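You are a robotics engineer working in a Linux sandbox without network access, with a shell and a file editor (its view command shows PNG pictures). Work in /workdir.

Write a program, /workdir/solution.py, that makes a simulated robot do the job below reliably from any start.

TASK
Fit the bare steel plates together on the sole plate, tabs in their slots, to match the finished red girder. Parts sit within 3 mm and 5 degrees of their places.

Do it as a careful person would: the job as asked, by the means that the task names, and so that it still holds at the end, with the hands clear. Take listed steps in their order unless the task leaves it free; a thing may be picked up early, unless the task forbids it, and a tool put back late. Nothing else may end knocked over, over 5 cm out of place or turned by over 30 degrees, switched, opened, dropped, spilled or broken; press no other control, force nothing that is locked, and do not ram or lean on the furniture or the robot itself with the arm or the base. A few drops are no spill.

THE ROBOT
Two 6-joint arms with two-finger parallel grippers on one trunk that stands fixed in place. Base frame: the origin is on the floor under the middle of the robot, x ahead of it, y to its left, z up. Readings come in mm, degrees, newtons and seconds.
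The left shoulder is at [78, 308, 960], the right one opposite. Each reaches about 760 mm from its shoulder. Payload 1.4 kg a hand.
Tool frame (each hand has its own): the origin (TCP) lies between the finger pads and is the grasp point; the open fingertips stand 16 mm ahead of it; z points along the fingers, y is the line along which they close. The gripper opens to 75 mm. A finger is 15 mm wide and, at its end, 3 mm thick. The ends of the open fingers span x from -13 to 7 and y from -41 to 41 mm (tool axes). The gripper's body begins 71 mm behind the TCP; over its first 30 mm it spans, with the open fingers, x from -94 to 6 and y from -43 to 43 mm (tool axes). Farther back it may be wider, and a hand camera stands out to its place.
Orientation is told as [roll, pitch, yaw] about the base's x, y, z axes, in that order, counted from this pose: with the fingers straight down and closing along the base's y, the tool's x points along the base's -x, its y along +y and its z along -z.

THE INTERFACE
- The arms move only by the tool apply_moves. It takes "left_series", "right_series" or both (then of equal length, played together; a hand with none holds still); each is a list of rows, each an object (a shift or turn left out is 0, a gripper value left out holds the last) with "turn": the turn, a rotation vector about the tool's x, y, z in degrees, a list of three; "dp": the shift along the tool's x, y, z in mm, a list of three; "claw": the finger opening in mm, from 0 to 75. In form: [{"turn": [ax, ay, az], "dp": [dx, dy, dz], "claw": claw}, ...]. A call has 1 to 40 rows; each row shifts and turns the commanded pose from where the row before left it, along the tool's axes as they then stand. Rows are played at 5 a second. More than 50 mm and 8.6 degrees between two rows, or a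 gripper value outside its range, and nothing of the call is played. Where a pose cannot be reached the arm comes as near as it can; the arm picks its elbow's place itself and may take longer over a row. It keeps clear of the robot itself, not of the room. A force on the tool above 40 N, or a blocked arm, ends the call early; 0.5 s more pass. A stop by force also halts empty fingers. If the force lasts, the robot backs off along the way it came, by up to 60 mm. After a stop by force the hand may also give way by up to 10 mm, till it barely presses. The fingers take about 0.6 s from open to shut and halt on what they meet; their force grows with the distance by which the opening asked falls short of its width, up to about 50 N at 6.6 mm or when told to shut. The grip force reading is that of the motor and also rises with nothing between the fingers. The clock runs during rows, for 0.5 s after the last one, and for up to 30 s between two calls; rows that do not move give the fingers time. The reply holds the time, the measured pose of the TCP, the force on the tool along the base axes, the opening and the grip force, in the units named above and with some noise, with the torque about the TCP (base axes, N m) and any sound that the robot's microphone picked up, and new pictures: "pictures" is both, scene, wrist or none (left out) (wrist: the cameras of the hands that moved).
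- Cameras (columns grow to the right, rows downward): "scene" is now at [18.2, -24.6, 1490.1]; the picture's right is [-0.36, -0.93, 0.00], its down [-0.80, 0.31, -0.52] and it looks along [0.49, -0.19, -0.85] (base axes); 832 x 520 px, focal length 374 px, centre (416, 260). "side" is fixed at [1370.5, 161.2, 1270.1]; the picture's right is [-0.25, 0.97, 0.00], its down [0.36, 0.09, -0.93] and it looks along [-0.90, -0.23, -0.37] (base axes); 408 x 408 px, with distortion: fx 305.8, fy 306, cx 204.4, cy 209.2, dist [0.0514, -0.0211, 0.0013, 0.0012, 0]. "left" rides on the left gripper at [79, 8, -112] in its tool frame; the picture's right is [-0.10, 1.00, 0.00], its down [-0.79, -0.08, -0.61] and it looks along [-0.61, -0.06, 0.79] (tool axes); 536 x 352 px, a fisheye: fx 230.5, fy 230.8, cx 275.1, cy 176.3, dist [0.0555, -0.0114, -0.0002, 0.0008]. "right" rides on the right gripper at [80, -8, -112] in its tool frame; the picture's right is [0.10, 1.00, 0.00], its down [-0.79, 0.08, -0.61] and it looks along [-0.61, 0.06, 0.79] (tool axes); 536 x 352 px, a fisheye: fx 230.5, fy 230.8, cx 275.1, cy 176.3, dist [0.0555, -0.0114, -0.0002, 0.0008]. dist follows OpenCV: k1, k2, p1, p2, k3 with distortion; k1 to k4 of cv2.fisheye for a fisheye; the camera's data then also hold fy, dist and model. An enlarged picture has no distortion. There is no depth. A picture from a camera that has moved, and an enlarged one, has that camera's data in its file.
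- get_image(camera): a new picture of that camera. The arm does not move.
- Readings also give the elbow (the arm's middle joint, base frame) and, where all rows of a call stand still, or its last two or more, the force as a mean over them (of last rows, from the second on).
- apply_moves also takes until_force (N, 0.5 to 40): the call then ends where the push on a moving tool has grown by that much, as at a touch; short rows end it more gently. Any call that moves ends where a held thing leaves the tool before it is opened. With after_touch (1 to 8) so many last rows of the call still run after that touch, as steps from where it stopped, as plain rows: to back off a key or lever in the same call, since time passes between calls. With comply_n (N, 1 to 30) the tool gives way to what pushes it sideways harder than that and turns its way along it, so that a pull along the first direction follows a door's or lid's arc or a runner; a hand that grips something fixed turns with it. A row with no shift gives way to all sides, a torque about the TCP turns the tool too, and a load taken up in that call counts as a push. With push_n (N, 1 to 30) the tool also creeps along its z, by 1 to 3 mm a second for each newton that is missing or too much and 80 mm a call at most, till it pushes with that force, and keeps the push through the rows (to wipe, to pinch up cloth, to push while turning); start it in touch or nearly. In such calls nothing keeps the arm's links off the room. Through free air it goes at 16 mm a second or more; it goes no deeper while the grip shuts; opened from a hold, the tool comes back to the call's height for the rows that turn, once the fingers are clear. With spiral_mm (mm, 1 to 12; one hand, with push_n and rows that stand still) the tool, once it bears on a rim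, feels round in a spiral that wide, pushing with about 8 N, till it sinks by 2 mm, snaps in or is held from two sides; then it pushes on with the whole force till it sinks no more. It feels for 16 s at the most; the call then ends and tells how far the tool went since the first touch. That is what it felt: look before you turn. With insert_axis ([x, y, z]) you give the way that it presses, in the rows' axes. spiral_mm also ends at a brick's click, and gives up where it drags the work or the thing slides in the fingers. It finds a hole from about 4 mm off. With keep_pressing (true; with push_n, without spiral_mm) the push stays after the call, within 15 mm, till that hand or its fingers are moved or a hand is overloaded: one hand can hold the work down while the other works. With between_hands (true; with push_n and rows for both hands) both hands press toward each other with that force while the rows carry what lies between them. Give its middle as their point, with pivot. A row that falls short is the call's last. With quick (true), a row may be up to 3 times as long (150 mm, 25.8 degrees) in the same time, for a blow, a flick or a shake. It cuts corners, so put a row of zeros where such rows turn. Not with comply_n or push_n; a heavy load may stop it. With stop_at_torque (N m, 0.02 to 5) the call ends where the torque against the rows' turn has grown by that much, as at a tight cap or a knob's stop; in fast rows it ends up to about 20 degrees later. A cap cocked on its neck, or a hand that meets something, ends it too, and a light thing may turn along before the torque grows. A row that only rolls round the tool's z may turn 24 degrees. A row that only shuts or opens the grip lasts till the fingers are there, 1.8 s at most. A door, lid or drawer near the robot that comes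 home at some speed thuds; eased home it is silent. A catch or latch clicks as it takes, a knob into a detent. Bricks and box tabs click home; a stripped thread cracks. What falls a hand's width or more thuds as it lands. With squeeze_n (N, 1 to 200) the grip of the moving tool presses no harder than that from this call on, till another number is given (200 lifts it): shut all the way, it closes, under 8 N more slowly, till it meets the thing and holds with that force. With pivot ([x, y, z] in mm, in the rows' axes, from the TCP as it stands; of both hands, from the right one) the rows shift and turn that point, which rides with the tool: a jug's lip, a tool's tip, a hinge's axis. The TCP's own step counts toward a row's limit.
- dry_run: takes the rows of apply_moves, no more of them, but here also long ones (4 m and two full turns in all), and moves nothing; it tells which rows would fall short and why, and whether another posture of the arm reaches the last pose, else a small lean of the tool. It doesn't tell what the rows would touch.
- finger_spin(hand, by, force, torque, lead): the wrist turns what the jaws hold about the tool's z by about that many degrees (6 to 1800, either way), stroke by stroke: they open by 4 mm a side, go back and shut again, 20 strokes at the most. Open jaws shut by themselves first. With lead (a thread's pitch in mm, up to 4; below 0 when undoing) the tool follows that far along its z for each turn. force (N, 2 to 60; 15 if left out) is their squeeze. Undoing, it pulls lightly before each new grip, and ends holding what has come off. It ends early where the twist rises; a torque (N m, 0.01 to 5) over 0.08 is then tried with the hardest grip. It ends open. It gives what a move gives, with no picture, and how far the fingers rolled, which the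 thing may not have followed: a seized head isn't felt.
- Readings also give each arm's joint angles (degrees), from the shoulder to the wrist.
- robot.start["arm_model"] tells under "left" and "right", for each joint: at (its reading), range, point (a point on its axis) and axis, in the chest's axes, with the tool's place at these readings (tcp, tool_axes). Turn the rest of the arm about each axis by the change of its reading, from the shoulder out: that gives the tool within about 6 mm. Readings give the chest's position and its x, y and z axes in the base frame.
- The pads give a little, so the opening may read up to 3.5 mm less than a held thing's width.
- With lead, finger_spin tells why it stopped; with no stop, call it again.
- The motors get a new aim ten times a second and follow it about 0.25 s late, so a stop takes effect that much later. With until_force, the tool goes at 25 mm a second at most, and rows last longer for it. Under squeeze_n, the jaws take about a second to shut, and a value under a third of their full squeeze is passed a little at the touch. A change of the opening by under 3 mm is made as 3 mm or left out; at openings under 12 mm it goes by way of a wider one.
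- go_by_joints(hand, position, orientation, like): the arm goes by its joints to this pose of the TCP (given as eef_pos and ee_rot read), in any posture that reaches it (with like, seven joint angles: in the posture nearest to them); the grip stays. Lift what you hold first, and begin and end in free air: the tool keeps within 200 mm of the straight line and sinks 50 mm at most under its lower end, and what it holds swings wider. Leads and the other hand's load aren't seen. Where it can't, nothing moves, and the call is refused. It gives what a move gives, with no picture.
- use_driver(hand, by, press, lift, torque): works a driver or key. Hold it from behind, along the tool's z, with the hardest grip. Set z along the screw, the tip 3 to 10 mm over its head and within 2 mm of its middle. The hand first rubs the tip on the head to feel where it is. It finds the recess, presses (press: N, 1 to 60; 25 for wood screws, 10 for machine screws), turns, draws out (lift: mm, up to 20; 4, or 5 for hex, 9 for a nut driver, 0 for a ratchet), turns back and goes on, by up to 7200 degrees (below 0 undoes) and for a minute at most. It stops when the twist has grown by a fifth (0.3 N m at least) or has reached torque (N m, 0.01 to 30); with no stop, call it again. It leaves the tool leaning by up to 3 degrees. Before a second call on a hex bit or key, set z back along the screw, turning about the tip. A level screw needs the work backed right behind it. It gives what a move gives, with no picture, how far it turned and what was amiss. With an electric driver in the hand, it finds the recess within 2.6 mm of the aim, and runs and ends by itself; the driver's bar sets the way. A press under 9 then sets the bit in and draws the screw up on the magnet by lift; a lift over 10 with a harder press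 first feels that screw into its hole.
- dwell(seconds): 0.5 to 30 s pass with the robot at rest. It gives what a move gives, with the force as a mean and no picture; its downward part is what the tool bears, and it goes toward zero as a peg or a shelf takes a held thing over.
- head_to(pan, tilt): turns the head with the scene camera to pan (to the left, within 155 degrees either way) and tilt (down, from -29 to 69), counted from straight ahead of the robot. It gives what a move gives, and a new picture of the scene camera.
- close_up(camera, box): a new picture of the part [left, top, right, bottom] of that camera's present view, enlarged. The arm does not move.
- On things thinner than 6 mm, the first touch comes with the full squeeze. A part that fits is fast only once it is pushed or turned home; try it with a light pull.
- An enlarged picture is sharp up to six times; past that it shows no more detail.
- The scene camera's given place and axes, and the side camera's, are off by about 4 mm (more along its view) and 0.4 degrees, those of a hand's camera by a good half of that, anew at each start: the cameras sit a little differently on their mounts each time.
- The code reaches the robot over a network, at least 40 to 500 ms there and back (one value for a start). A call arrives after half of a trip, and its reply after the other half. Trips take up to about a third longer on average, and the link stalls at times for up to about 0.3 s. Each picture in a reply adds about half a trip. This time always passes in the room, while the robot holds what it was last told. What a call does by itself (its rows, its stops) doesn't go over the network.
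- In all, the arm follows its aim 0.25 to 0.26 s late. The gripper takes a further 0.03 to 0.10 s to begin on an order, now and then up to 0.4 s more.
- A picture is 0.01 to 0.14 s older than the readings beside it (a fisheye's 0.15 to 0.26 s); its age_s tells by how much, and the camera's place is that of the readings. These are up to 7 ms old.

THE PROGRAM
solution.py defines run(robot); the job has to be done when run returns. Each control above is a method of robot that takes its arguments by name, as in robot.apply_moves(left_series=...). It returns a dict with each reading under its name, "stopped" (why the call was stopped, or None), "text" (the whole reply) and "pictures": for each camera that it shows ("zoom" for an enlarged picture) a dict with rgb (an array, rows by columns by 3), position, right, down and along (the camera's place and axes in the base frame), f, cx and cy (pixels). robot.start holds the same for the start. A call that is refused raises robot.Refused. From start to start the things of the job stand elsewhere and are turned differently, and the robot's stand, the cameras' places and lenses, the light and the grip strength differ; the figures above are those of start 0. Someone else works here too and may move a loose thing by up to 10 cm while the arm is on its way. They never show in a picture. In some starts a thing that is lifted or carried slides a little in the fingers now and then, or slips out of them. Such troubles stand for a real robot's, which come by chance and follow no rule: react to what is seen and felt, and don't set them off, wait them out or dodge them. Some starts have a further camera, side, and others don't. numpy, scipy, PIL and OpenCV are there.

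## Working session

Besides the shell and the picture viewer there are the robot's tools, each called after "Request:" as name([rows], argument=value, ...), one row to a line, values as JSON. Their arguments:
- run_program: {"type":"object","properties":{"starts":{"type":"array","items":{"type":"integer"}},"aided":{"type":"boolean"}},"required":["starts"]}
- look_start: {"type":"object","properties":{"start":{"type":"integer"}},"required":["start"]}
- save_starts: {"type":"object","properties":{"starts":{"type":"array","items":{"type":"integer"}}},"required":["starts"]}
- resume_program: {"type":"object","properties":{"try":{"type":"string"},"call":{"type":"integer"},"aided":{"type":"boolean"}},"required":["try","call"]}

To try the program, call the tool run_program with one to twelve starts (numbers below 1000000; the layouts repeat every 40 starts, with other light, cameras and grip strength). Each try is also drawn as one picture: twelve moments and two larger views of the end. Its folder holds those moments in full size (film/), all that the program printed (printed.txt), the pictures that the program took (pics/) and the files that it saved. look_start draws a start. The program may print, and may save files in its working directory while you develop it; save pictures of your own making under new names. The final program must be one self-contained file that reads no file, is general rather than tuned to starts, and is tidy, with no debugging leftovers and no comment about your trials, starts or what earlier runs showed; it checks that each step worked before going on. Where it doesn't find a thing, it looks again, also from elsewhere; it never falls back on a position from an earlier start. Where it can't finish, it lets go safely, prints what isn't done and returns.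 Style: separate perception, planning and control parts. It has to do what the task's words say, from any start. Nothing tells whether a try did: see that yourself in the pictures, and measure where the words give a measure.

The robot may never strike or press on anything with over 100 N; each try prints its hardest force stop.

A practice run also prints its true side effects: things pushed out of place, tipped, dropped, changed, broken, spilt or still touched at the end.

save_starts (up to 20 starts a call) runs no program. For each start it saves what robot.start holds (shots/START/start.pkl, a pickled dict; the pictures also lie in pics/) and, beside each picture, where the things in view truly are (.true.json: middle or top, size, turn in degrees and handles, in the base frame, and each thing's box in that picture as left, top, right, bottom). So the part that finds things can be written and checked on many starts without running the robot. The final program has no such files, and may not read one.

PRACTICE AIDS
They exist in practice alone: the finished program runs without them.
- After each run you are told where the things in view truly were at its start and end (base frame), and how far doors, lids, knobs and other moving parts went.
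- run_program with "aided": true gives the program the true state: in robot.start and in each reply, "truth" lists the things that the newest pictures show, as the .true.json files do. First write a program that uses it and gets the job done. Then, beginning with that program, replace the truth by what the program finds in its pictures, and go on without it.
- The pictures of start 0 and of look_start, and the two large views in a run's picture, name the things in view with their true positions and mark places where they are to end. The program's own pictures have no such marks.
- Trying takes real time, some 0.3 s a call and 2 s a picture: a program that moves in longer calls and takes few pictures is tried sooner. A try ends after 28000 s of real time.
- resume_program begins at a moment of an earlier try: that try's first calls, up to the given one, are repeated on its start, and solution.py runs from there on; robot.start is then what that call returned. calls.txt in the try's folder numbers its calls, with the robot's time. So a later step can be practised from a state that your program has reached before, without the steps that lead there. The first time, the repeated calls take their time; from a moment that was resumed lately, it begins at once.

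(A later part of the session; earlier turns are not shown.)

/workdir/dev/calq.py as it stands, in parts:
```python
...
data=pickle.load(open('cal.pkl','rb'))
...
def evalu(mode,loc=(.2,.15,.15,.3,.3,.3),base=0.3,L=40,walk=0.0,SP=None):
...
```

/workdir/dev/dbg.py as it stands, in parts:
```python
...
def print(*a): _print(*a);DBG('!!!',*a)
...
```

```bash
cd /workdir; cat src/30_survey.py
```

```text
# ---------------------------------------------------------------------------
# Perception: the head camera's survey of the bench
# ---------------------------------------------------------------------------

USUAL_BENCH_HEIGHT = 740.0
HEAD_POSES = [(0, 56), (-18, 52), (18, 52), (0, 66), (0, 44)]
SLIDING = (10, 10, 0.001, 0.001, 0.001, 3)


class Trouble(Exception):
    """A step did not work out."""


class Overview:
    """A picture of the whole bench, with a mask of the things on it that are not yet accounted for."""

    def __init__(self, view, height):
        self.view, self.height = view, height
        red, green, blue = np.log(cv2.GaussianBlur(view.image, (0, 0), 0.7) + 5).transpose(2, 0, 1)
        tint = green - red - np.percentile((green - red) * (green > blue), 92)
        labels = ndimage.label(ndimage.binary_opening((tint > -0.09) & (green > blue - 0.05), iterations=2))[0]
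        top = np.argwhere(labels == np.argmax(np.bincount(labels.ravel(), minlength=2)[1:]) + 1)
        self.inside = cv2.erode(view.hull_mask(top[:, ::-1]), np.ones((7, 7))) > 0
        self.bench = self.inside & (tint > -0.09)
        self.red = tint < -0.6
        self.things = ndimage.binary_fill_holes(self.inside & ~self.bench)
        self.edges = edge_maps(view.image, 1)

    def cells(self, points):
        cells = np.clip(np.round(self.view.project(points)), 0, self.view.size - 1).astype(int)
        return cells[..., 1], cells[..., 0]

    def spots(self, mask, height=0.0):
        """The points of a grid on the bench over which, at this height, the picture shows the mask."""
        grid = lattice((550, 900, 0), 5) + (650, 0, self.height)
        return grid[mask[self.cells(grid + UP * height)]]

    def outline(self):
        return level_hull(self.spots(self.inside))

    def account_for(self, body):
        for prism in body.shape.prisms:
            corners = list(itertools.product(*zip(prism.low - 2, prism.high + 2)))
            self.things &= self.view.hull_mask(self.view.project(apply(body.world @ prism.frame, corners))) == 0

    def find(self, shape, rest, mask, turn_range=180):
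        """The likeliest pose, and its score, of a shape that stands on the bench like rest, anywhere in the mask."""
        upper = np.flatnonzero((shape.normals @ rest[2, :3] > 0.7).any(1))
        corners = level_hull(apply(rest, shape.points[upper]))
        upper = upper[::len(upper) // 250 + 1]
        points, tangents = apply(rest, shape.points[upper]), shape.tangents[upper] @ rest[:3, :3].T
        rim = evenly_along(np.vstack([corners, corners[:1]]), 41)
        rim, outward = (rim[1:] + rim[:-1]) / 2, unit(np.cross(np.diff(rim, axis=0), UP))
        spots = self.spots(mask, rim[:, 2].mean())
        best, best_score = None, 0.0
        for yaw in range(0, turn_range, 3):
            turn = level_pose(0, 0, 0, yaw)
            inner = apply(turn, rim - 6 * outward)
            here = spots[mask[self.cells(spots[:, None] + inner[::5])].mean(1) > 0.8, None]
            if len(here):
                edge = here + apply(turn, points)
                along = self.view.project(edge + apply(turn, tangents)) - self.view.project(edge)
                scores = (self.edges[(direction_bins(along[..., ::-1] * (-1, 1)), *self.cells(edge))].mean(1)
                          + 0.5 * self.bench[self.cells(here + apply(turn, rim + 10 * outward))].mean(1)
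                          - (~mask[self.cells(here + inner)]).mean(1) - 0.5 * (~mask[self.cells(edge)]).mean(1))
                if scores.max() > best_score:
                    best, best_score = pose(here[scores.argmax(), 0]) @ turn @ rest, scores.max()
        return best, best_score


class Surveyor:
    """Finds the things on the bench with the head camera."""

    def __init__(self, robot):
        self.robot = robot
        self.camera = Node(parent=Node())

    def overview(self, head_pose, height):
        picture = self.robot.head_to(pan=head_pose[0], tilt=head_pose[1])["pictures"]["scene"]
        self.camera.parent.local = camera_pose(picture)
        return Overview(View(picture, self.camera), height)

    def close_view(self, overview, body, headroom):
        """An enlarged picture of the body and of the room over it."""
        box = overview.view.box_around(body.corners(22, headroom))
        if box is None:
            raise Trouble(f"the {body.shape.name} is not in sight")
        return View(self.robot.close_up(camera="scene", box=box)["pictures"]["zoom"], self.camera)

    def survey(self):
        """Finds everything, looking again from other head poses if need be."""
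        for head_pose in HEAD_POSES:
            try:
                return self.scene_in(self.overview(head_pose, USUAL_BENCH_HEIGHT))
            except Trouble as trouble:
                print(f"Looking again: {trouble}.")
        raise Trouble("the things for the job were not all found")

    def scene_in(self, overview):
        bench = Node(local=pose(UP * overview.height))
        found, views = {}, {}
        for shape in (SAMPLE, SOLE, PLATE_RACK, CLEAT_RACK, FLANGE, WEB_RACK):
            rest = pose(UP * (BEARER.high[2] if shape is FLANGE else 0))
            place, _ = overview.find(shape, rest, overview.red if shape is SAMPLE else overview.things)
            if place is None:
                raise Trouble(f"the {shape.name} is not in sight")
            found[shape] = body = Node(shape, inverse(bench.local) @ place, bench)
            overview.account_for(body)
            views[shape] = view = self.close_view(overview, body, 50)
            search(view, [body], [body], body, poses(lattice((8, 8, 0, 0, 0, 4), 1)))
            Fit([view], [body], [body], {body: SLIDING}, (5, 3, 2))
        bodies = list(found.values())
        doubts = {body: SLIDING for body in bodies}
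        doubts |= {bench: (1e-3, 1e-3, 10, 1e-4, 1e-4, 1e-4), self.camera: (4, 4, 6, 0.4, 0.4, 0.4)}
        Fit(views.values(), bodies, bodies, doubts, (4, 3, 2))

        plates = [plate for shape in STOCK for plate in self.stock_of(found[shape], views[shape])]
        fit = Fit(views.values(), bodies + plates, bodies + plates, {}, (2,))
        DBG(*['%.2f'%fit.support([b]) for b in bodies+plates])
        for body in bodies + plates:
            if fit.support([body]) < GOOD_SUPPORT:
                raise Trouble(f"the {body.shape.name} is not clearly seen")

        flange, view = found[FLANGE], views[FLANGE]
        bearer = Node(BEARER, raised(flange.local, -BEARER.high[2]), bench)
        view.mask_out(flange.corners(1.5))
        for _ in range(2):
            search(view, [bearer], [bearer], bearer, poses(lattice((24, 24, 0, 0, 0, 10), 1)))
        Fit([view], [bearer], [bearer, *bodies], {bearer: SLIDING}, (4, 3, 2))
        for body in (*bodies, bearer):
            body.hang_on(None)
        flange.hang_on(bearer)
        overview.height = bench.local[2, 3]
        fixtures = [found[shape] for shape in (*STOCK, SAMPLE)] + [bearer]
        return Scene(overview.outline(), found[SOLE], fixtures, plates + [flange])

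    @staticmethod
    def stock_of(rack, view):
        """Tells which plate stands in each of the rack's slots, and which way round."""
        def trial(shape, place):
            plate = Node(shape, place, rack)
            search(view, [plate], [rack, plate], plate, poses(lattice((10, 1, 0, 0, 0, 0), 1)))
            fit = Fit([view], [plate], [rack, plate], {plate: (3, 1, 0.01, 2, 0.01, 1)}, (3, 2))
            return fit.support(), plate

        slots, shapes = STOCK[rack.shape]
        trials = [{shape: max((trial(shape, slot @ level_pose(0, 0, 0, yaw)) for yaw in (0, 180)[:1 + (shape is GUSSET)]),
                              key=lambda result: result[0]) for shape in set(shapes)} for slot in slots]
        DBG(*['/'.join('%.2f'%t[s][0] for s in sorted(t,key=lambda s:s.name)) for t in trials])
        rows, columns = linear_sum_assignment([[-results[shape][0] for shape in shapes] for results in trials])
        return [trials[row][shapes[column]][1] for row, column in zip(rows, columns)]

    def update(self, scene, plates):
        """Finds the sole plate and these plates anew, and gives those that are not found."""
        missing = [scene.sole, *plates]
        for head_pose in HEAD_POSES[:3]:
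            overview = self.overview(head_pose, scene.bench_height)
            Fit([overview.view], scene.fixtures, scene.bodies(), {self.camera: (0.5, 0.5, 0.5, 0.2, 0.2, 0.2)}, (3, 2))
            for body in scene.bodies(*missing):
                overview.account_for(body)
            views = {}
            for body in list(missing):
                support = body.parent or body
                if support not in views:
                    views[support] = self.close_view(overview, support, 100 if support is scene.sole else 50)
                if self.confirm(views[support], body, scene):
                    missing.remove(body)
                    overview.account_for(body)
            missing = [body for body in missing if not self.recover(overview, body, scene)]
            if not missing:
                break
        return missing

    @staticmethod
    def confirm(view, body, scene):
        """Fits a body near where it is thought to be, and leaves it as it was if it is not there."""
        before, group = body.local, scene.landmarks(body)
        search(view, group, scene.bodies(), body, poses(lattice((10, 10, 0, 0, 0, 6), 1)))
        doubt = SLIDING if body is scene.sole else (3, 3, 0.5, 2, 1, 3)
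        fit = Fit([view], group, scene.bodies(), {body: doubt}, (5, 3, 2))
        DBG('   confirm',body.shape.name,offset(before,body.local),'%.2f'%fit.support())
        if fit.support() < 0.48:
            body.local = before
        return body.local is not before

    def recover(self, overview, body, scene):
        """Looks all over the bench for a body that is not where it was."""
        before = body.parent, body.local
        place, _ = overview.find(body.shape, np.eye(4), overview.things, 360 if body.shape is GUSSET else 180)
        if place is not None:
            body.parent, body.local = None, min(equivalents(body.shape, place), key=lambda p: travel(body.world, p))
            if self.confirm(self.close_view(overview, body, 100 if body is scene.sole else 0), body, scene):
                for part in scene.landmarks(body):
                    overview.account_for(part)
                return True
        body.parent, body.local = before
        return False
```

```bash
cd /workdir; cat src/50_plan.py
```

```text
# ---------------------------------------------------------------------------
# Planning: clearance and routes
# ---------------------------------------------------------------------------

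FINGER_HEIGHTS = [-71, -52, -44, -28, -10, 0, 16]
FINGER_BACK = [-94, -94, -72, -42, -29, -22, -5]
FINGER_THICKNESS = [25, 25, 25, 15, 7.5, 6, 3]


def hand_spheres(opening, load=None):
    """Spheres (x, y, z, radius) in the tool frame that outline the fingers, the body, the camera and a load."""
    spheres = []
    for z in (16, 12, 8, 4, 0, -5, -10, -16, -22, -28, -36, -44, -52, -62):
        back, thickness = np.interp(z, FINGER_HEIGHTS, FINGER_BACK), np.interp(z, FINGER_HEIGHTS, FINGER_THICKNESS)
        spheres += [(x, side * (opening / 2 + depth), z, 0 if z > -30 else 2) for side in (-1, 1)
                    for depth in (0, thickness) for x in np.linspace(back, 6, min(9, int(3 - back / 7)))]
    spheres += [(x, y, -86, 17) for x in np.linspace(-80, -8, 5) for y in np.linspace(-29, 29, 4)]
    spheres += [(-44, 0, z, 40) for z in (-125, -160, -195)]
    spheres += [(x, 0, -115, radius) for x, radius in ((15, 18), (45, 18), (84, 27))]
    if load:
        spheres += [(*point, 0) for point in apply(load.local, load.shape.outline)]
    return np.array(spheres, float)


def gaps(points, bodies, reach=70.0):
    """Each point's distance from the nearest of the bodies, up to reach."""
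    result = np.full(points.shape[:-1], reach)
    for body in bodies:
        local = apply(inverse(body.world), points)
        near = ((local > body.shape.low - reach) & (local < body.shape.high + reach)).all(-1)
        if near.any():
            result[near] = np.minimum(result[near], body.shape.distance(local[near]))
    return result


def clearance(tools, spheres, bodies, floor=-np.inf):
    """For each pose, the smallest gap between the spheres that ride on it and the bodies or the floor."""
    tools = np.asarray(tools)
    centres = spheres[:, :3] @ np.swapaxes(tools[..., :3, :3], -1, -2) + tools[..., None, :3, 3]
    return (np.minimum(gaps(centres, bodies), centres[..., 2] - floor) - spheres[:, 3]).min(-1)


class FloorPlan:
    """How much room each point of the bench has from the bench's edge and from the footprints of some bodies."""

    CORNER = np.array([0, -1000])

    def __init__(self, outline, bodies):
        free = np.zeros((2000, 1300), np.uint8)
        footprints = [level_hull(apply(body.world, body.shape.points)) for body in bodies]
        for polygon in (outline, *footprints):
            cv2.fillConvexPoly(free, np.round(polygon[:, :2] - self.CORNER).astype(np.int32), int(polygon is outline))
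        self.field = cv2.distanceTransform(free, cv2.DIST_L2, 5)

    def room(self, places, points):
        """For each pose, the least room that any of the points riding on it has."""
        flat = points @ np.swapaxes(places[..., :2, :3], -1, -2) + (places[..., None, :2, 3] - self.CORNER + 0.5)
        cells = np.clip(flat, 0, np.array(self.field.shape[::-1]) - 1).astype(int)
        return self.field[cells[..., 1], cells[..., 0]].min(-1)


def travel(start, end):
    """The length of a move, with a degree counted as four millimetres."""
    return float(np.linalg.norm(offset(start, end) * (1, 1, 1, 4, 4, 4)))


def drawn_back(calibration, tool, height, distance):
    """The pose that is so much higher than the tool and so much nearer to the arm's base."""
    return pose(UP * height + distance * unit((calibration.kinematics.base - tool[:3, 3]) * (1, 1, 0))) @ tool


def above(calibration, tool, height):
    """A pose at this height over the tool, as nearly plumb as the arm's reach allows."""
    candidates = np.array([drawn_back(calibration, tool, height, distance) for distance in range(0, 90, 6)])
    return candidates[np.argmax(np.minimum(calibration.slack(candidates), 8))]


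def plan_route(calibration, start, goal, spheres, bodies, floor):
    """Joint readings whose straight connections lead from start to goal with the most room."""
    def stations(tool):
        backs = [drawn_back(calibration, tool, height, distance) for height, distance
                 in ((0, 0), (30, 0), (70, 10), (25, 50), (60, 60), (110, 60), (110, 130), (160, 150))]
        return [calibration.joints(back) for back in backs if back is backs[0] or calibration.slack(back) > 5]

    def cost(first, second):
        length = travel(calibration.tool(first), calibration.tool(second))
        tools = [calibration.tool(joints) for joints in np.linspace(first, second, int(length / 18) + 3)[1:-1]]
        room = clearance(tools, spheres, bodies, floor)
        return length * np.mean(1 + (np.maximum(30 - room, 0) / 8) ** 3 + 500 * (room < 2))

    exits, entries = stations(start), stations(goal)
    exits = [(cost(exits[0], joints), joints) for joints in exits]
    entries = [(cost(joints, entries[0]), joints) for joints in entries]
    best_cost, best = np.inf, None
    for (leaving, first), (arriving, second) in itertools.product(exits[::-1], entries[::-1]):
        if leaving + arriving + travel(calibration.tool(first), calibration.tool(second)) < best_cost:
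            total = leaving + arriving + cost(first, second)
            if total < best_cost:
                best_cost, best = total, [first, second, entries[0][1]]
    return best


# ---------------------------------------------------------------------------
# Planning: grasps, and which arm carries which plate
# ---------------------------------------------------------------------------

HALF_TURN = level_pose(0, 0, 0, 180)
IMPOSSIBLE = 1000.0
REGRASP_COST = 10.0
RACK_LIFT = 28.0
PLUMB_LIFT = {WEB: 18, STIFFENER: 70, FLANGE: 15, END_PLATE: 40, CLEAT: 15, GUSSET: 24}


class Grasp:
    """A pose of the tool in a plate's frame, with the width that it grips and how far it opens for that."""

    def __init__(self, tool, width, opening, cost=0.0):
        self.tool, self.width, self.opening, self.cost = tool, width, opening, cost


def fingertips_at(point, yaw, tilt):
    """The tool pose with the fingertips at the point, the camera facing yaw and the fingers tilted that way."""
    return level_pose(*point, yaw) @ pose(turn=(0, -tilt, 0)) @ FINGERS_DOWN @ pose((0, 0, -16))


def face_grasps(shape):
    """Pinches of an upright plate by its faces."""
    pad = np.array([(x, 0, z) for z in range(15, -4, -2) for x in range(5, -14, -2)
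                    if x >= np.interp(z, FINGER_HEIGHTS, FINGER_BACK)])
    plate = shape.prisms[0]
    for yaw, tilt, x in itertools.product((0, 180), range(0, 61, 10), range(-41, 42, 2)):
        tool = fingertips_at((x, 0, max(shape.high[2] - 24, RAIL_HEIGHT + 1 + tilt / 10)), yaw, tilt)
        touch = apply(tool, pad)
        touch = touch[plate.outline_distance(apply(inverse(plate.frame), touch)) < 0]
        cover = len(touch) / len(pad)
        if cover > 0.35:
            moment = NEWTONS[shape] * abs(touch[:, 0].mean() - shape.middle[0])
            yield Grasp(tool, GAUGE, 18 if shape is GUSSET else 28, 8 * (1 - cover) ** 2 + moment / 100 + ((tilt - 20) / 25) ** 2)


def notch_grasps():
    """Pinches of the web by a tooth, with the fingers in two of its notches."""
    for x, side, tilt in itertools.product((-30, 30), (-1, 1), (20, 30, 40)):
        yield Grasp(fingertips_at((x, 2 * side, 60), 90 * side, tilt), 53, 56, 3 + ((tilt - 25) / 25) ** 2)


def edge_grasps():
    """Pinches of the flange across its width."""
    for x, yaw, tilt in itertools.product(range(-44, 45, 4), (0, 180), range(0, 51, 10)):
        yield Grasp(fingertips_at((x, 0, -6), yaw, tilt), 58, 75, abs(x) / 20 + ((tilt - 10) / 25) ** 2)


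@functools.cache
def grasps_of(shape):
    if shape is FLANGE:
        return list(edge_grasps())
    return list(face_grasps(shape)) + (list(notch_grasps()) if shape is WEB else [])


def equivalents(shape, place):
    """The poses in which a plate of this shape fills the place."""
    return [place] if shape is GUSSET else [place, place @ HALF_TURN]


def is_seated(plate, place):
    misses = [offset(variant, plate.local) for variant in equivalents(plate.shape, place)]
    return any(np.abs(miss[:3]).max() < 2.5 and np.abs(miss[3:]).max() < 11 for miss in misses)


def reach_costs(calibration, tools, lift):
    slack = np.minimum(calibration.slack(tools), calibration.slack(raised(tools, lift)))
    return np.where(slack < 2, IMPOSSIBLE - 10 * slack, (np.maximum(24 - slack, 0) / 9) ** 2 + 2 * np.maximum(7 - slack, 0))


def crowding_costs(grasps, place, bodies, floor):
    """For each grasp of a plate at this place, a cost for how near the open hand comes to other things."""
    room = np.zeros(len(grasps))
    for width, opening in {(grasp.width, grasp.opening) for grasp in grasps}:
        index = [i for i, grasp in enumerate(grasps) if grasp.opening == opening]
        shut = hand_spheres(width)
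        spheres = np.vstack([hand_spheres(opening), shut[shut[:, 2] > 5]])
        room[index] = clearance([place @ grasps[i].tool for i in index], spheres, bodies, floor)
    return np.where(room < 2.4, IMPOSSIBLE, (np.maximum(8 - room, 0) / 3.5) ** 2)


class Transfer:
    """One carry: an arm takes a plate by a grasp to a pose on a support, or on the bench if that is None."""

    def __init__(self, plate, side, grasp, support, place):
        self.plate, self.side, self.grasp = plate, side, grasp
        self.target = Node(local=place, parent=support)


class TransferPlanner:
    """Chooses plates, arms and grasps that work both where a plate is and where it has to go."""

    def __init__(self, scene, calibrations):
        self.scene, self.calibrations = scene, calibrations

    def costs(self, plate, grasps, place, lift):
        """For each arm, the cost of each grasp of the plate when it stands at this world pose."""
        tools = place @ np.array([grasp.tool for grasp in grasps])
        crowding = crowding_costs(grasps, place, self.scene.bodies(plate), self.scene.bench_height)
        return np.array([reach_costs(calibration, tools, lift) + crowding for calibration in self.calibrations.values()])

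    def pick_costs(self, plate):
        grasps = grasps_of(plate.shape)
        return self.costs(plate, grasps, raised(plate.world, 4), RACK_LIFT - 4) + [grasp.cost for grasp in grasps]

    def place_costs(self, plate, grasps, place):
        return np.array([self.costs(plate, grasps, self.scene.sole.world @ variant, PLUMB_LIFT[plate.shape])
                         for variant in equivalents(plate.shape, place)])

    def cheapest(self, plate, grasps, costs, support, places):
        """The carry for the least of the costs, which are indexed by place, arm and grasp."""
        place, arm, grasp = np.unravel_index(costs.argmin(), costs.shape)
        return Transfer(plate, list(self.calibrations)[arm], grasps[grasp], support, places[place])

    def next_transfer(self, plates, places):
        """The carry that best serves the first of the places, when these like plates have to fill them all."""
        grasps = grasps_of(plates[0].shape)
        picks = [self.pick_costs(plate) for plate in plates]
        drops = [self.place_costs(plates[0], grasps, place) for place in places[:len(plates)]]
        table = [[min((pick + drop).min(), pick.min() + drop.min() + REGRASP_COST) for pick in picks] for drop in drops]
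        table[0] = np.multiply(table[0], 1.05)
        chosen = linear_sum_assignment(table)[1][0]
        return self.carry(plates[chosen], grasps, picks[chosen], drops[0], places[0])

    def onward_transfer(self, plate, side, grasp, place):
        """The best carry for a plate that is in the hand already."""
        grasps = [Grasp(inverse(plate.local), grasp.width, grasp.opening)]
        pick = np.array([[0 if arm == side else IMPOSSIBLE] for arm in self.calibrations])
        return self.carry(plate, grasps, pick, self.place_costs(plate, grasps, place), place)

    def carry(self, plate, grasps, pick, drop, place):
        """The carry to the place, or to the bench if another grasp serves the place much better."""
        direct = (pick + drop).min()
        if direct > pick.min() + REGRASP_COST:
            stopover = self.stopover(plate, grasps, pick, place, min(direct, IMPOSSIBLE))
            if stopover:
                return stopover
        if direct >= IMPOSSIBLE:
            raise Trouble(f"no hand can bring the {plate.shape.name} to its place")
        return self.cheapest(plate, grasps, pick + drop, self.scene.sole, equivalents(plate.shape, place))

    def free_spots(self, plate):
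        """Poses on the bench where the plate can stand on its edge with room around it."""
        twists = lattice((300, 600, 0, 0, 0, 180), (30, 30, 1, 1, 1, 30)) + (450, 0, self.scene.bench_height, 0, 0, 0)
        spots = poses(twists[twists[:, 5] < 180])
        foot = np.linspace(plate.shape.low, plate.shape.high, 5) * (1, 0, 0)
        return spots[FloorPlan(self.scene.outline, self.scene.bodies(plate)).room(spots, foot) > 21 + plate.shape.high[1]]

    def stopover(self, plate, grasps, pick, place, to_beat):
        """A carry to a spot on the bench where the plate can be taken by a grasp that suits its place."""
        regrasps = grasps_of(plate.shape)
        drop = self.place_costs(plate, regrasps, place).min(0) + [grasp.cost for grasp in regrasps]
        if pick.min() + drop.min() + REGRASP_COST >= to_beat:
            return None
        spots = self.free_spots(plate)
        estimate = np.linalg.norm(spots[:, :3, 3] - self.scene.sole.world[:3, 3], axis=1) / 300
        for choice, costs in ((grasps, pick), (regrasps, drop)):
            by_arm = []
            for row, calibration in zip(costs, self.calibrations.values()):
                by_arm += [row[i] + reach_costs(calibration, spots @ choice[i].tool, RACK_LIFT) for i in np.argsort(row)[:60:2]]
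            estimate += np.min(by_arm, axis=0)
        best = None
        for rank, spot in enumerate(spots[np.argsort(estimate)[:150:3]]):
            if best and rank > 8:
                break
            leaving = pick + self.costs(plate, grasps, spot, RACK_LIFT)
            total = leaving.min() + (drop + self.costs(plate, regrasps, spot, RACK_LIFT)).min() + REGRASP_COST
            if total < to_beat:
                to_beat, best = total, self.cheapest(plate, grasps, leaving[None], None, [spot])
        return best
```

```bash
cd /workdir; cat dev/calq.py dev/lq.py dev/lib.py dev/dbg.py dev/mk.sh dev/ed.py dev/sm.py dev/lg.sh dev/ov.py
```

```text
from lib import *
data=pickle.load(open('cal.pkl','rb'))
W={'web':6.4,'stiffener':2.3,'end':3.7,'flange':5.6,'cleat':1.2,'gusset':1.1}
def regs(K,e,st,mode):
    tool,J=K.forward(e['q']+st[:6])
    cols=[J,np.vstack([tool[:3,:3].T,np.zeros((3,3))]),np.eye(6)]
    up=UP@tool[:3,:3]
    tq=(np.degrees(up@J[:3])+np.cross((-30,0,-120),up)@J[3:])/300
    if 'g' in mode: cols.append(J*tq)
    if 'h' in mode: cols.append(J*e['heading'])
    if 'l' in mode: cols.append(J*e['give'])
    if 'd' in mode: cols.append(J*np.tanh((e['cmd']-e['q'])/0.15))
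    return np.hstack(cols),J
def evalu(mode,loc=(.2,.15,.15,.3,.3,.3),base=0.3,L=40,walk=0.0,SP=None):
    E=[];S=[]
    for st,P in data.items():
        for h,P_ in P.items():
            K=P_[0]['K']
            if mode=='old':
                C=Calibration(K);ql=None
                for i,e in enumerate(P_):
                    if st in(52,76) and e['c']>108 or e['sup'][1]<150: continue
                    if i>1: E.append(np.r_[np.linalg.norm(e['q']-ql),offset(C.tool(e['q']),e['T'])])
                    C.learn(e['q'],e['T']);ql=e['q']
                continue
            sp=np.r_[Calibration.SPREAD if SP is None else SP,np.hstack([[]]+[[{'g':.7,'h':.1,'l':.3,'d':.1}[m]]*6 for m in 'ghld' if m in mode])];n=len(sp)
            x=np.zeros(n+6);Pm=np.diag(np.r_[sp,loc]**2);ql=np.zeros(6)
            for i,e in enumerate(P_):
                if st in(52,76) and e['c']>108 or e['sup'][1]<150: continue
                tr=np.linalg.norm(e['q']-ql);ql=e['q'];keep=np.exp(-base-tr/L)
                F=np.r_[np.ones(n),[keep]*6];x=x*F;Pm=Pm*np.outer(F,F)+np.diag(np.r_[(sp*walk)**2*min(tr/60,1),np.square(loc)*(1-keep**2)])
                def pred(x):
                    H,J=regs(K,e,x,mode);H=np.hstack([H,J]);t=H[:,15:]@x[15:]
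                    return pose(x[6:9])@K.forward(e['q']+x[:6])[0]@pose(x[9:12],x[12:15])@pose(t[:3],t[3:]),H
                T,H=pred(x);r=offset(T,e['T'])
                if i>1: E.append(np.r_[tr,r])
                G=Pm@H.T@np.linalg.inv(H@Pm@H.T+np.diag([.2,.2,.2,.05,.05,.05])**2)
                x=x+G@r
                if i<2: x=x+G@offset(pred(x)[0],e['T'])
                Pm-=G@H@Pm
            S.append(x[:n])
    E=np.array(E);f=E[:,0]>20
    def st(e): return '%.2f/%.2f/%.1f mm %.2f deg'%(*np.percentile(np.linalg.norm(e[:,1:4],axis=1),(50,90,99)),np.median(np.linalg.norm(e[:,4:],axis=1)))
    print(mode,loc,base,L,walk,'far',st(E[f]),'near',st(E[~f]));return np.array(S)
if __name__=='__main__':
    evalu('old');evalu('');evalu('g');evalu('gl');evalu('glh');S=evalu('gld');print(S.mean(0)[15:],S.std(0))
    evalu('gl',base=.05);evalu('gl',base=1);evalu('gl',walk=.05)
from lib import *
data=pickle.load(open('cal.pkl','rb'))
def setup(R,e):
    v=R.view(e['c']);mask_fingers(v,e['w']);hand=v.camera.parent
    B=[Node(SHAPES[n],w) for n,w in R.L[e['c']]['bodies']]
    for b in B[6:]:
        held=(e['w']<7 or 52<e['w']<53.5 or 57<e['w']<59) and b.shape.name.startswith(e['name']) and b.shape.distance(apply(inverse(b.world)@hand.local,[(0,0,10)]))[0]<4
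        b.hang_on(hand if held else min([x for x in B[:6] if x.shape is not SAMPLE],key=lambda x:x.shape.distance(apply(inverse(x.world),[b.world[:3,3]]))[0]))
    sup=min(B[:6],key=lambda x:x.shape.distance(apply(inverse(x.world)@hand.local,[(0,0,16)]))[0]) if e['name'] else None
    return v,hand,B,sup
if __name__=='__main__':
  for st,P in data.items():
    R=Run(16,st)
    for h in P:
        S=[];t=time.time()
        for e in P[h][::5]:
            v,hand,B,sup=setup(R,e);still=[b for b in B if not b.rides_on(hand)]
            if sup is None: continue
            rel=inverse(sup.world)@hand.local;s0=sup.local
            F=Fit([v],still,B,{hand:(3,3,3,.6,.6,.6),sup:(1.5,1.5,.5,1e-3,1e-3,.4)},(6,4,3,2))
            S.append((F.support(),F.support([b for b in B if b.rides_on(sup)]),F.support([b for b in still if not b.rides_on(sup)]),F.count(),np.linalg.norm(offset(rel,inverse(sup.world)@hand.local)[:3]),np.linalg.norm(offset(s0,sup.local)[:3])))
        S=np.array(S);print(st,h[0],len(S),'%.2fs'%((time.time()-t)/len(S)),*[np.percentile(S[:,i],(0,50,100)).round(2) for i in range(6)])
import glob,pickle,json,time,sys
for _f in sorted(glob.glob('/workdir/src/[0-8]*.py')): exec(compile(open(_f).read(),_f,'exec'))
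from u import load,hstack,vstack
np.set_printoptions(precision=2,suppress=True,linewidth=200)
def rundir(n): return sorted(glob.glob(f'/workdir/runs/{int(n):03d}_*'))[0]
def getlog(n): return pickle.load(open(rundir(n)+'/log.pkl','rb'))
def pic(e): return list(e['reply']['pictures'].values())[0]
def draw(view,contours,s=2,gamma=0.75):
    im=cv2.resize((255*(np.clip(view.image[:,:,::-1],0,255)/255)**gamma*(0.7+0.3*view.usable[...,None])).astype(np.uint8),None,fx=s,fy=s,interpolation=cv2.INTER_CUBIC)
    for c in contours:
        if c.view is not view: continue
        w=c.match(1.6)[1] if c.levels is not None else np.ones(len(c.points))
        for p,a in zip(c.pixels(),w):
            x,y=np.round((p+.5)*s-.5).astype(int)
            if 0<=y<im.shape[0] and 0<=x<im.shape[1]: im[y:y+1+(s>1),x:x+1+(s>1)]=(0,255,0) if a>.4 else (0,0,255)
    return im
def save(im,n='a'): cv2.imwrite(f'/workdir/v/{n}.png',im)
def truth_nodes(T):
    S={'sole plate':SOLE,'slotted web':WEB,'stiffener':STIFFENER,'girder end plate':END_PLATE,'flange plate':FLANGE,'purlin cleat':CLEAT,'slotted gusset':GUSSET}
    N=[]
    for t in T:
        if t['name'] in S:
            x,y,_=t['centre']
            if t['name']=='slotted gusset': x=round(x/50)*50
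            N.append(Node(S[t['name']],level_pose(x,y,t['foot_top_z'][0],t['yaw'])))
    w=[n for n in N if n.shape is WEB][0].local[:2,3]
    N+=[Node(WEB_RACK,level_pose(*w,740,-90)),Node(CLEAT_RACK,level_pose(*(w+(-150,0)),740)),Node(PLATE_RACK,level_pose(*(w+(-100,590)),740)),Node(BEARER,level_pose(*(w+(-215,310)),740,-90))]
    return N
def rd(r,h): return pose(r[h+'_eef_pos'],Rotation.from_euler('xyz',r[h+'_ee_rot'],degrees=True).as_rotvec(degrees=True))@FINGERS_DOWN
def shot(s): return pickle.load(open(f'/workdir/shots/{s}/start.pkl','rb'))
def DBG(*a): pass
class Run:
    def __init__(s,n,st):
        s.d=glob.glob(f'/workdir/runs/{n:03d}_start{st}')[0];s.L=pickle.load(open(s.d+'/log.pkl','rb'))
        files=[f for f in sorted(glob.glob(s.d+'/pics/*.png'),key=lambda f:int(f.split('/')[-1].split('_')[0])) if '/000_' not in f]
        calls=[int(l.split()[0]) for l in open(s.d+'/calls.txt') if l.split()[-1] in ('get_image','close_up','head_to')]
        if len(files)!=len(calls): print('mismatch',len(files),len(calls))
        s.f=dict(zip(calls,files))
    def im(s,c,box=None,k=1,g=0.75):
        im=cv2.imread(s.f[c])
        if box: im=im[box[1]:box[3],box[0]:box[2]]
        return cv2.resize((255*(im/255)**g).astype(np.uint8),None,fx=k,fy=k,interpolation=cv2.INTER_CUBIC if k>1 else cv2.INTER_AREA)
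    def view(s,c):
        p=json.load(open(s.f[c][:-4]+'.json'));p['rgb']=cv2.imread(s.f[c])[:,:,::-1]
        e=s.L[c];w=e.get('world',e['hand']@e['cam'])
        return View(p,Node(local=e['cam'],parent=Node(local=w@inverse(e['cam']))))
def row(ims,h=320): return np.hstack([cv2.resize(i,(int(i.shape[1]*h/i.shape[0]),h),interpolation=cv2.INTER_AREA if i.shape[0]>h else cv2.INTER_CUBIC) for i in ims])
def rows(*rs):
    w=max(r.shape[1] for r in rs);return np.vstack([np.pad(r,((0,0),(0,w-r.shape[1]),(0,0))) for r in rs])
SHAPES={s.name:s for s in (SOLE,FLANGE,WEB,STIFFENER,END_PLATE,CLEAT,GUSSET,PLATE_RACK,CLEAT_RACK,WEB_RACK,BEARER,SAMPLE)}
def scene_at(R,c,st):
    B=[Node(SHAPES[n],w) for n,w in R.L[c]['bodies']]
    sc=Scene(np.array([(170,-750,740),(950,-750,740),(950,750,740),(170,750,740.)]),B[0],B[1:6],B[6:])
    cal={}
    for h in ('left','right'):
        cal[h]=Calibration(Kinematics(shot(st%40),h));cal[h].state=[e for k,e in sorted(R.L.items()) if k<=c and e['tag']=='move' and e['hand']==h][-1]['state']
    return sc,cal
def overlay(R,c,s=1):
    v=R.view(c);B=[Node(SHAPES[n],w) for n,w in R.L[c]['bodies']]
    F=Fit([v],B,B,{},(2,));im=draw(v,F.contours,s);cv2.putText(im,str(c),(4,18),0,.6,(0,255,255),2);return im


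import pickle,time,traceback,resource
np.set_printoptions(precision=1,suppress=True,linewidth=200)
def desc(T): return np.r_[T[:3,3],Rotation.from_matrix((T@FINGERS_DOWN)[:3,:3]).as_euler('xyz',degrees=True)]
LOG={};OUT=open('out.txt','w');CALL=[0]
_print=print
def DBG(*a): _print(*a,file=OUT,flush=True)
def print(*a): _print(*a);DBG('!!!',*a)
_take=Arm.take_reply
def take(s,reply):
    _take(s,reply);h=s.side
    LOG[CALL[0]]=dict(tag='move',hand=h,cmd=s.command.copy(),aim=s.aim.copy(),give=s.give.copy(),trim=s.trim.copy(),heading=s.heading.copy(),state=s.calibration.state.copy(),reply={k:v for k,v in reply.items() if k not in('pictures','text')})
    A=s.kinematics.forward(s.aim)[0]
    DBG(CALL[0],h[0],desc(s.hand.local),'err',wrapped(desc(s.read())-desc(A)),'F',reply[h+'_contact_force'],'w',s.opening,reply['stopped'] or '',*['!!! %s'%reply[k] for k in reply if 'reach' in k or 'sound' in k or 'heard' in k])
Arm.take_reply=take
_vi=View.__init__
def vi(s,p,c):
    _vi(s,p,c);s.n=CALL[0];LOG[s.n]=dict(tag='pic',cam=c.local.copy(),hand=c.parent.local.copy())
View.__init__=vi
_fi=Fit.__init__
def fi(s,views,bodies,blockers,*a,**k):
    _fi(s,views,bodies,blockers,*a,**k)
    for v in views: LOG[v.n].update(world=v.camera.world.copy(),bodies=[(b.shape.name,b.world.copy()) for b in blockers])
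Fit.__init__=fi
_lh=locate_hand
def locate_hand(view,*a,**k):
    h=view.camera.parent;h0=h.local;F=_lh(view,*a,**k)
    DBG(view.n,'  look jump',wrapped(desc(h.local)-desc(h0)),round(F.support(),2),int(F.count()));return F
SHAPES={s.name:s for s in (SOLE,FLANGE,WEB,STIFFENER,END_PLATE,CLEAT,GUSSET,PLATE_RACK,CLEAT_RACK,WEB_RACK,BEARER,SAMPLE)}
class Pk(pickle.Pickler):
    def persistent_id(s,o):
        if isinstance(o,Shape): return o.name
        if isinstance(o,Counted): return 'robot'
        if isinstance(o,(View,SitePlanner)): return 'none'
        if isinstance(o,type) and globals().get(o.__name__) is o: return 'class '+o.__name__
def restore(robot,path):
    class U(pickle.Unpickler):
        def persistent_load(s,i): return robot if i=='robot' else None if i=='none' else globals()[i[6:]] if i.startswith('class ') else SHAPES[i]
    return U(open(path,'rb')).load()
def checkpointed(f):
    def g(s,*a):
        Pk(open('ck_%d.pkl'%CALL[0],'wb')).dump(s);DBG('ck',CALL[0],f.__name__,*a);return f(s,*a)
    return g
Job.fill=checkpointed(Job.fill);Job.take_stock=checkpointed(Job.take_stock);Job.leave=checkpointed(Job.leave)
class Counted:
    def __init__(s,r): s.r=r;s.start=r.start;s.Refused=r.Refused
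    def __getattr__(s,n):
        def f(**k):
            CALL[0]+=1;return getattr(s.r,n)(**k)
        return f
_run=run
def run(robot):
    t=time.time()
    try: _run(Counted(robot))
    except Exception: DBG('!!!',traceback.format_exc());raise
    finally:
        DBG('END real %.0f cpu %.0f MB %d'%(time.time()-t,time.process_time(),resource.getrusage(0).ru_maxrss//1024));pickle.dump(LOG,open('log.pkl','wb'))
#!/bin/bash
cd /workdir
if [ "$1" = final ]; then cat src/[0-8]*.py | grep -v '^ *DBG(' > solution.py; else cat src/[0-8]*.py dev/dbg.py $1 > solution.py; fi
python3 -m py_compile solution.py && wc -l solution.py; rm -rf __pycache__
def sub(p,*pairs):
    p='/workdir/src/'+p;s=open(p).read()
    for a,b in zip(pairs[::2],pairs[1::2]):
        assert a in s,(p,a);s=s.replace(a,b)
    open(p,'w').write(s)
def cut(p,a,b,new):
    p='/workdir/src/'+p;s=open(p).read();i=s.index(a);j=s.index(b,i) if b else len(s);open(p,'w').write(s[:i]+new+s[j:])
import sys,glob,re
import numpy as np
def vec(s): return np.array([float(x) for x in re.search(r'\[([^\]]*)\]',s).group(1).split()])
for d in sorted(glob.glob(f'/workdir/runs/{int(sys.argv[1]):03d}_*')):
    out=[];call=0;name='';last=0
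    for l in open(d+'/out.txt'):
        w=l.split()
        if w and w[0].isdigit(): call=int(w[0])
        if l.startswith('====='):
            if call-last>62 and name: out.append(f'slow {name} {last}-{call}')
            name=w[1];last=call
            if w[1]!='stroke' and w[-1]!='sole': out.append(f'{call} stopover {name}')
        if 'inhand' in l and np.abs(vec(l)).max()>2.6: out.append(f'{call} slid {name} {vec(l)[[0,2,4]].round().astype(int)}')
        if l.startswith('RESULT') and np.abs(vec(l)).max()>2: out.append(f'{call} RES {name} {vec(l).round().astype(int)}')
        if l.startswith('!!!') and 'complete' not in l: out.append(f'{call} '+l[4:].strip().replace('Trouble: ','')[:60])
        if l.startswith('END'): out.append(l.strip()[4:])
    print(d.split('_')[-1],'; '.join(out[:14]))
#!/bin/bash
# lg.sh run start from to [regex]
awk -v a=$3 -v b=$4 '$1 ~ /^[0-9]+$/ {c=$1} c>=a && c<=b' /workdir/runs/$(printf %03d $1)_start$2/out.txt | grep -E "${5:-.}" | sed -E 's/ +/ /g; s/\[ /[/g; s/ \]/]/g; s/\. / /g; s/\.\]/]/g' | cut -c1-${W:-130}
from lib import *
R=Run(int(sys.argv[1]),int(sys.argv[2]));ims=[overlay(R,int(c),2) for c in sys.argv[4:]];n=int(sys.argv[3])
save(rows(*[row(ims[i:i+n],int(1000/n)) for i in range(0,len(ims),n)]))
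```

```bash
cd /workdir/dev; cat > x2.py <<'E'
from calq import *
evalu('old');evalu('',base=.05);S=evalu('h',base=.05);print(S.mean(0)[15:],S.std(0)[15:])
S=evalu('hl',base=.05);print(S.mean(0)[15:],S.std(0)[15:])
print(data[41]['left'][5].keys())
E
python3 x2.py; cat ../src/55_site.py
```

```text
old (0.2, 0.15, 0.15, 0.3, 0.3, 0.3) 0.3 40 0.0 far 3.28/6.18/14.7 mm 0.64 deg near 0.94/2.39/4.3 mm 0.21 deg
 (0.2, 0.15, 0.15, 0.3, 0.3, 0.3) 0.05 40 0.0 far 2.61/5.09/10.3 mm 0.53 deg near 1.00/2.33/4.4 mm 0.20 deg
h (0.2, 0.15, 0.15, 0.3, 0.3, 0.3) 0.05 40 0.0 far 2.37/4.64/10.1 mm 0.54 deg near 0.83/1.95/4.2 mm 0.20 deg
[-0.1  -0.02 -0.02 -0.01 -0.   -0.01] [0.04 0.03 0.04 0.03 0.04 0.02]
hl (0.2, 0.15, 0.15, 0.3, 0.3, 0.3) 0.05 40 0.0 far 2.37/4.67/10.1 mm 0.51 deg near 0.84/1.94/4.2 mm 0.20 deg
[-0.1  -0.02 -0.02  0.    0.01 -0.01 -0.    0.   -0.11  0.01 -0.13 -0.01] [0.04 0.03 0.05 0.03 0.04 0.02 0.   0.17 0.43 0.17 0.29 0.04]
dict_keys(['c', 'K', 'q', 'T', 'sup', 'w', 'name', 'heading', 'give', 'cmd'])
# ---------------------------------------------------------------------------
# Planning: sliding the sole plate to where the arms reach all its places
# ---------------------------------------------------------------------------

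BENCH_FRICTION = 0.4
STROKE_COST = 5.0
STROKE_LENGTHS = np.cumsum(np.linspace(4, 15, 22))
SOLE_FOOTPRINT = np.vstack([evenly_along(np.c_[rectangle(0, 0, 260, 110) * 2, np.zeros(8)][:5], 149), np.zeros(3)])


@functools.cache
def sole_grasps():
    """Pinches of the sole plate between one of its slots and its rim, by their point."""
    grasps = {}
    for i, j, turn, tilt in itertools.product((-1, 1), (-1, 1), (0, 180), (15, 28, 36, 42)):
        for point, yaw, width in (((123.75 * i, 28 * j, 0), 90, 12.5), ((85 * i, 29.25 * j, 0), 0, 51.5)):
            tool = level_pose(*point, yaw + turn) @ fingertips_at((tilt / 6 - 2, 0, 1 + tilt / 9), 0, tilt)
            grasps.setdefault(point, []).append(Grasp(tool, width, width + 4, ((tilt - 20) / 18) ** 2))
    return grasps


def slide(point, headings, relief):
    """How the sole plate moves, in its own axes, when it is pulled at a point by a hand that bears relief newtons.

    Gives its shift and its turn for a millimetre of the point's way, and the force that this takes.
    """
    weight = NEWTONS[SOLE] - relief
    centre = -np.array(point) * relief / weight
    lever, radius = point - centre, 78 - 3.5 * relief
    turn = np.cross(lever, headings) / (radius ** 2 + lever @ lever)
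    shift = headings - np.cross(turn, lever)
    force = BENCH_FRICTION * weight * shift / np.linalg.norm(shift + radius * turn, axis=-1, keepdims=True)
    return shift - np.cross(turn, centre), np.degrees(turn), force + UP * relief


@functools.cache
def stroke_table(point, relief):
    """The sole plate's poses along straight pulls of the point in all directions, from where it lies."""
    headings = poses(np.outer(np.arange(0, 360, 12.0), (0, 0, 0, 0, 0, 1)))[:, :3, 0]
    table = [np.tile(np.eye(4), (len(headings), 1, 1))]
    for step in np.diff(STROKE_LENGTHS, prepend=0):
        shift, turn, _ = slide(point, np.einsum("nk,nkj->nj", headings, table[-1][:, :3, :3]), relief)
        table.append(table[-1] @ poses(step * np.hstack([shift, turn])))
    return np.stack(table[1:], 1)


def end_distances(sites, others):
    """How far the two ends of the sole plate have to go from each of the sites to each of the others."""
    def ends(places):
        return [(places[:, :2, 3] + reach * places[:, :2, 0]) @ (1, 1j) for reach in (-125, 125)]

    (a, b), (c, d) = [end[:, None] for end in ends(sites)], ends(others)
    return np.minimum(abs(a - c) + abs(b - d), abs(a - d) + abs(b - c))


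class Stroke:
    """One pull of the sole plate: the arm, its grasp and relief, the plate's path, and the stroke before."""

    def __init__(self, side, grasp, point, relief, path, previous, cost):
        self.side, self.grasp, self.point, self.relief, self.path = side, grasp, point, relief, path
        self.first = previous.first if previous else self
        self.cost = STROKE_COST + cost + STROKE_LENGTHS[len(path) - 1] / 100 + (previous.cost if previous else 0)


class SitePlanner:
    """Rates poses of the sole plate by how well the girder can be built there, and finds strokes to a good one."""

    def __init__(self, planner):
        self.scene, self.calibrations = planner.scene, planner.calibrations
        self.origin = self.scene.sole.local
        self.floor_plan = FloorPlan(self.scene.outline, self.scene.bodies(self.scene.sole))
        grid = lattice((220, 150, 0, 0, 0, 90), (10, 15, 1, 1, 1, 7.5)) + (480, *self.scene.sole.local[1:3, 3], 0, 0, 0)
        sites = np.concatenate([batch[self.is_free(batch)] for batch in np.array_split(poses(grid), 20)])
        trial_sites = sites[::len(sites) // 90 + 1]
        trial_sites = np.concatenate([trial_sites, trial_sites @ HALF_TURN])
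        picks = {plate: planner.pick_costs(plate) for plate in self.scene.plates}
        self.options = [self.options_for(index, picks, trial_sites) for index in range(len(PLACES))]
        costs = self.costs(sites)
        best = np.argsort(costs)[:400:2]
        self.targets, self.target_costs = sites[best], costs[best]

    def is_free(self, sites):
        return self.floor_plan.room(sites, SOLE_FOOTPRINT) > 3

    def options_for(self, index, picks, trial_sites):
        """For each arm, the tool poses that serve a place best at some site, and their cost for each plate."""
        shape, place = PLACES[index]
        built = [Node(SOLE)] + [Node(*earlier) for earlier in PLACES[:index]]
        grasps, variants = grasps_of(shape), equivalents(shape, place)
        tools = np.array([variant @ grasp.tool for variant in variants for grasp in grasps])
        crowding = np.hstack([crowding_costs(grasps, variant, built, BEARER.high[2] + GAUGE) for variant in variants])
        regrasp = REGRASP_COST + np.array([grasp.cost for grasp in grasps])
        options = []
        for arm, calibration in enumerate(self.calibrations.values()):
            fixed = crowding + [np.tile(np.minimum(pick[arm], pick.min() + regrasp), len(variants)) - pick.min()
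                                for plate, pick in picks.items() if plate.shape is shape]
            kept = np.flatnonzero(fixed.min(0) < IMPOSSIBLE / 2)
            totals = fixed[:, None, kept] + [reach_costs(calibration, site @ tools[kept], PLUMB_LIFT[shape])
                                             for site in trial_sites]
            kept = kept[np.unique(totals.argmin(-1)[totals.min(-1) < totals.min() + IMPOSSIBLE + 200])]
            options.append((calibration, tools[kept], fixed[:, kept]))
        return options

    def one_way_costs(self, sites):
        tables = {}
        for (shape, _), options in zip(PLACES, self.options):
            by_arm = [(fixed[:, None] + reach_costs(calibration, sites[:, None] @ tools, PLUMB_LIFT[shape])).min(-1)
                      for calibration, tools, fixed in options]
            tables.setdefault(shape, []).append(np.min(by_arm, axis=0))
        return sum(np.min([sum(row[i] for row, i in zip(table, order))
                           for order in itertools.permutations(range(len(table)))], axis=0) for table in tables.values())

    def costs(self, sites):
        """How hard it is to build at each site, plus a little for its distance from where the sole plate lay."""
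        return end_distances(sites, self.origin[None])[:, 0] / 50 + np.hstack([
            np.minimum(self.one_way_costs(batch), self.one_way_costs(batch @ HALF_TURN))
            for batch in np.array_split(sites, len(sites) // 300 + 1)])

    def prospects(self, sites):
        """For each site, the cost of a good site nearby and of the way there."""
        return (self.target_costs + end_distances(sites, self.targets) / 5).min(1)

    def hand_is_clear(self, sites, grasp):
        spheres = hand_spheres(grasp.opening)
        spheres[spheres[:, 2] < -15, 3] += 5
        bodies = self.scene.bodies(self.scene.sole)
        return clearance(sites @ grasp.tool, spheres, bodies, self.scene.bench_height - 2).min() > 2

    def strokes_from(self, site, previous=None):
        for point, grasps in sole_grasps().items():
            holds = [(grasp.cost + 2 * reach_costs(calibration, site @ grasp.tool, 12), side, grasp)
                     for grasp in grasps for side, calibration in self.calibrations.items()
                     if calibration.slack(site @ grasp.tool) > 8 and self.hand_is_clear(site, grasp)]
            holds.sort(key=lambda hold: hold[0])
            for relief in (8, 0) if holds else ():
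                paths = site @ stroke_table(point, relief)
                wanted = np.logical_and.accumulate(self.is_free(paths), 1)
                for cost, side, grasp in holds:
                    reached = np.logical_and.accumulate(self.calibrations[side].slack(paths @ grasp.tool) > 8, 1)
                    for heading, step in np.argwhere(wanted & reached):
                        yield Stroke(side, grasp, point, relief, paths[heading, :step + 1], previous, cost)
                    wanted &= ~reached

    def promising(self, strokes, grain, count):
        """The strokes with the best prospects, no two of which end within about grain of each other."""
        ends = np.array([stroke.path[-1] for stroke in strokes])
        ratings = np.hstack([self.prospects(batch) for batch in np.array_split(ends, len(ends) // 1000 + 1)])
        order = np.argsort(ratings + [stroke.cost for stroke in strokes])
        cells = np.round(np.c_[ends[order, :2, 3], 125 * ends[order, :2, 0]] / grain)
        chosen = (strokes[i] for i in order[np.sort(np.unique(cells, axis=0, return_index=True)[1])][:10 * count])
        return list(itertools.islice((s for s in chosen if self.hand_is_clear(s.path[::-4], s.grasp)), count))

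    def next_stroke(self):
        """The first stroke of the best plan, or None if the sole plate is best left where it is."""
        site = self.scene.sole.local
        best, best_cost = None, self.costs(site[None])[0]
        DBG('now',best_cost,'target',self.target_costs[0],twist(self.targets[0]))
        beam = [None]
        for depth in range(1, 6):
            if best_cost < self.target_costs[0] + (STROKE_COST + 1) * depth:
                break
            strokes = [after for before in beam for after in self.strokes_from(before.path[-1] if before else site, before)]
            if not strokes:
                break
            finalists = self.promising(strokes, 5, 100)
            for stroke, cost in zip(finalists, self.costs(np.array([site] + [s.path[-1] for s in finalists]))[1:]):
                if stroke.cost + cost < best_cost:
                    best, best_cost = stroke.first, stroke.cost + cost
            DBG('depth',depth,best_cost)
            beam = self.promising(strokes, 25, 12)
        return best

    def better_way_round(self):
        """The sole plate's pose, with its two like ends named so that building is easiest."""
        sites = np.array(equivalents(SOLE, self.scene.sole.local))
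        return sites[self.one_way_costs(sites).argmin()]
```

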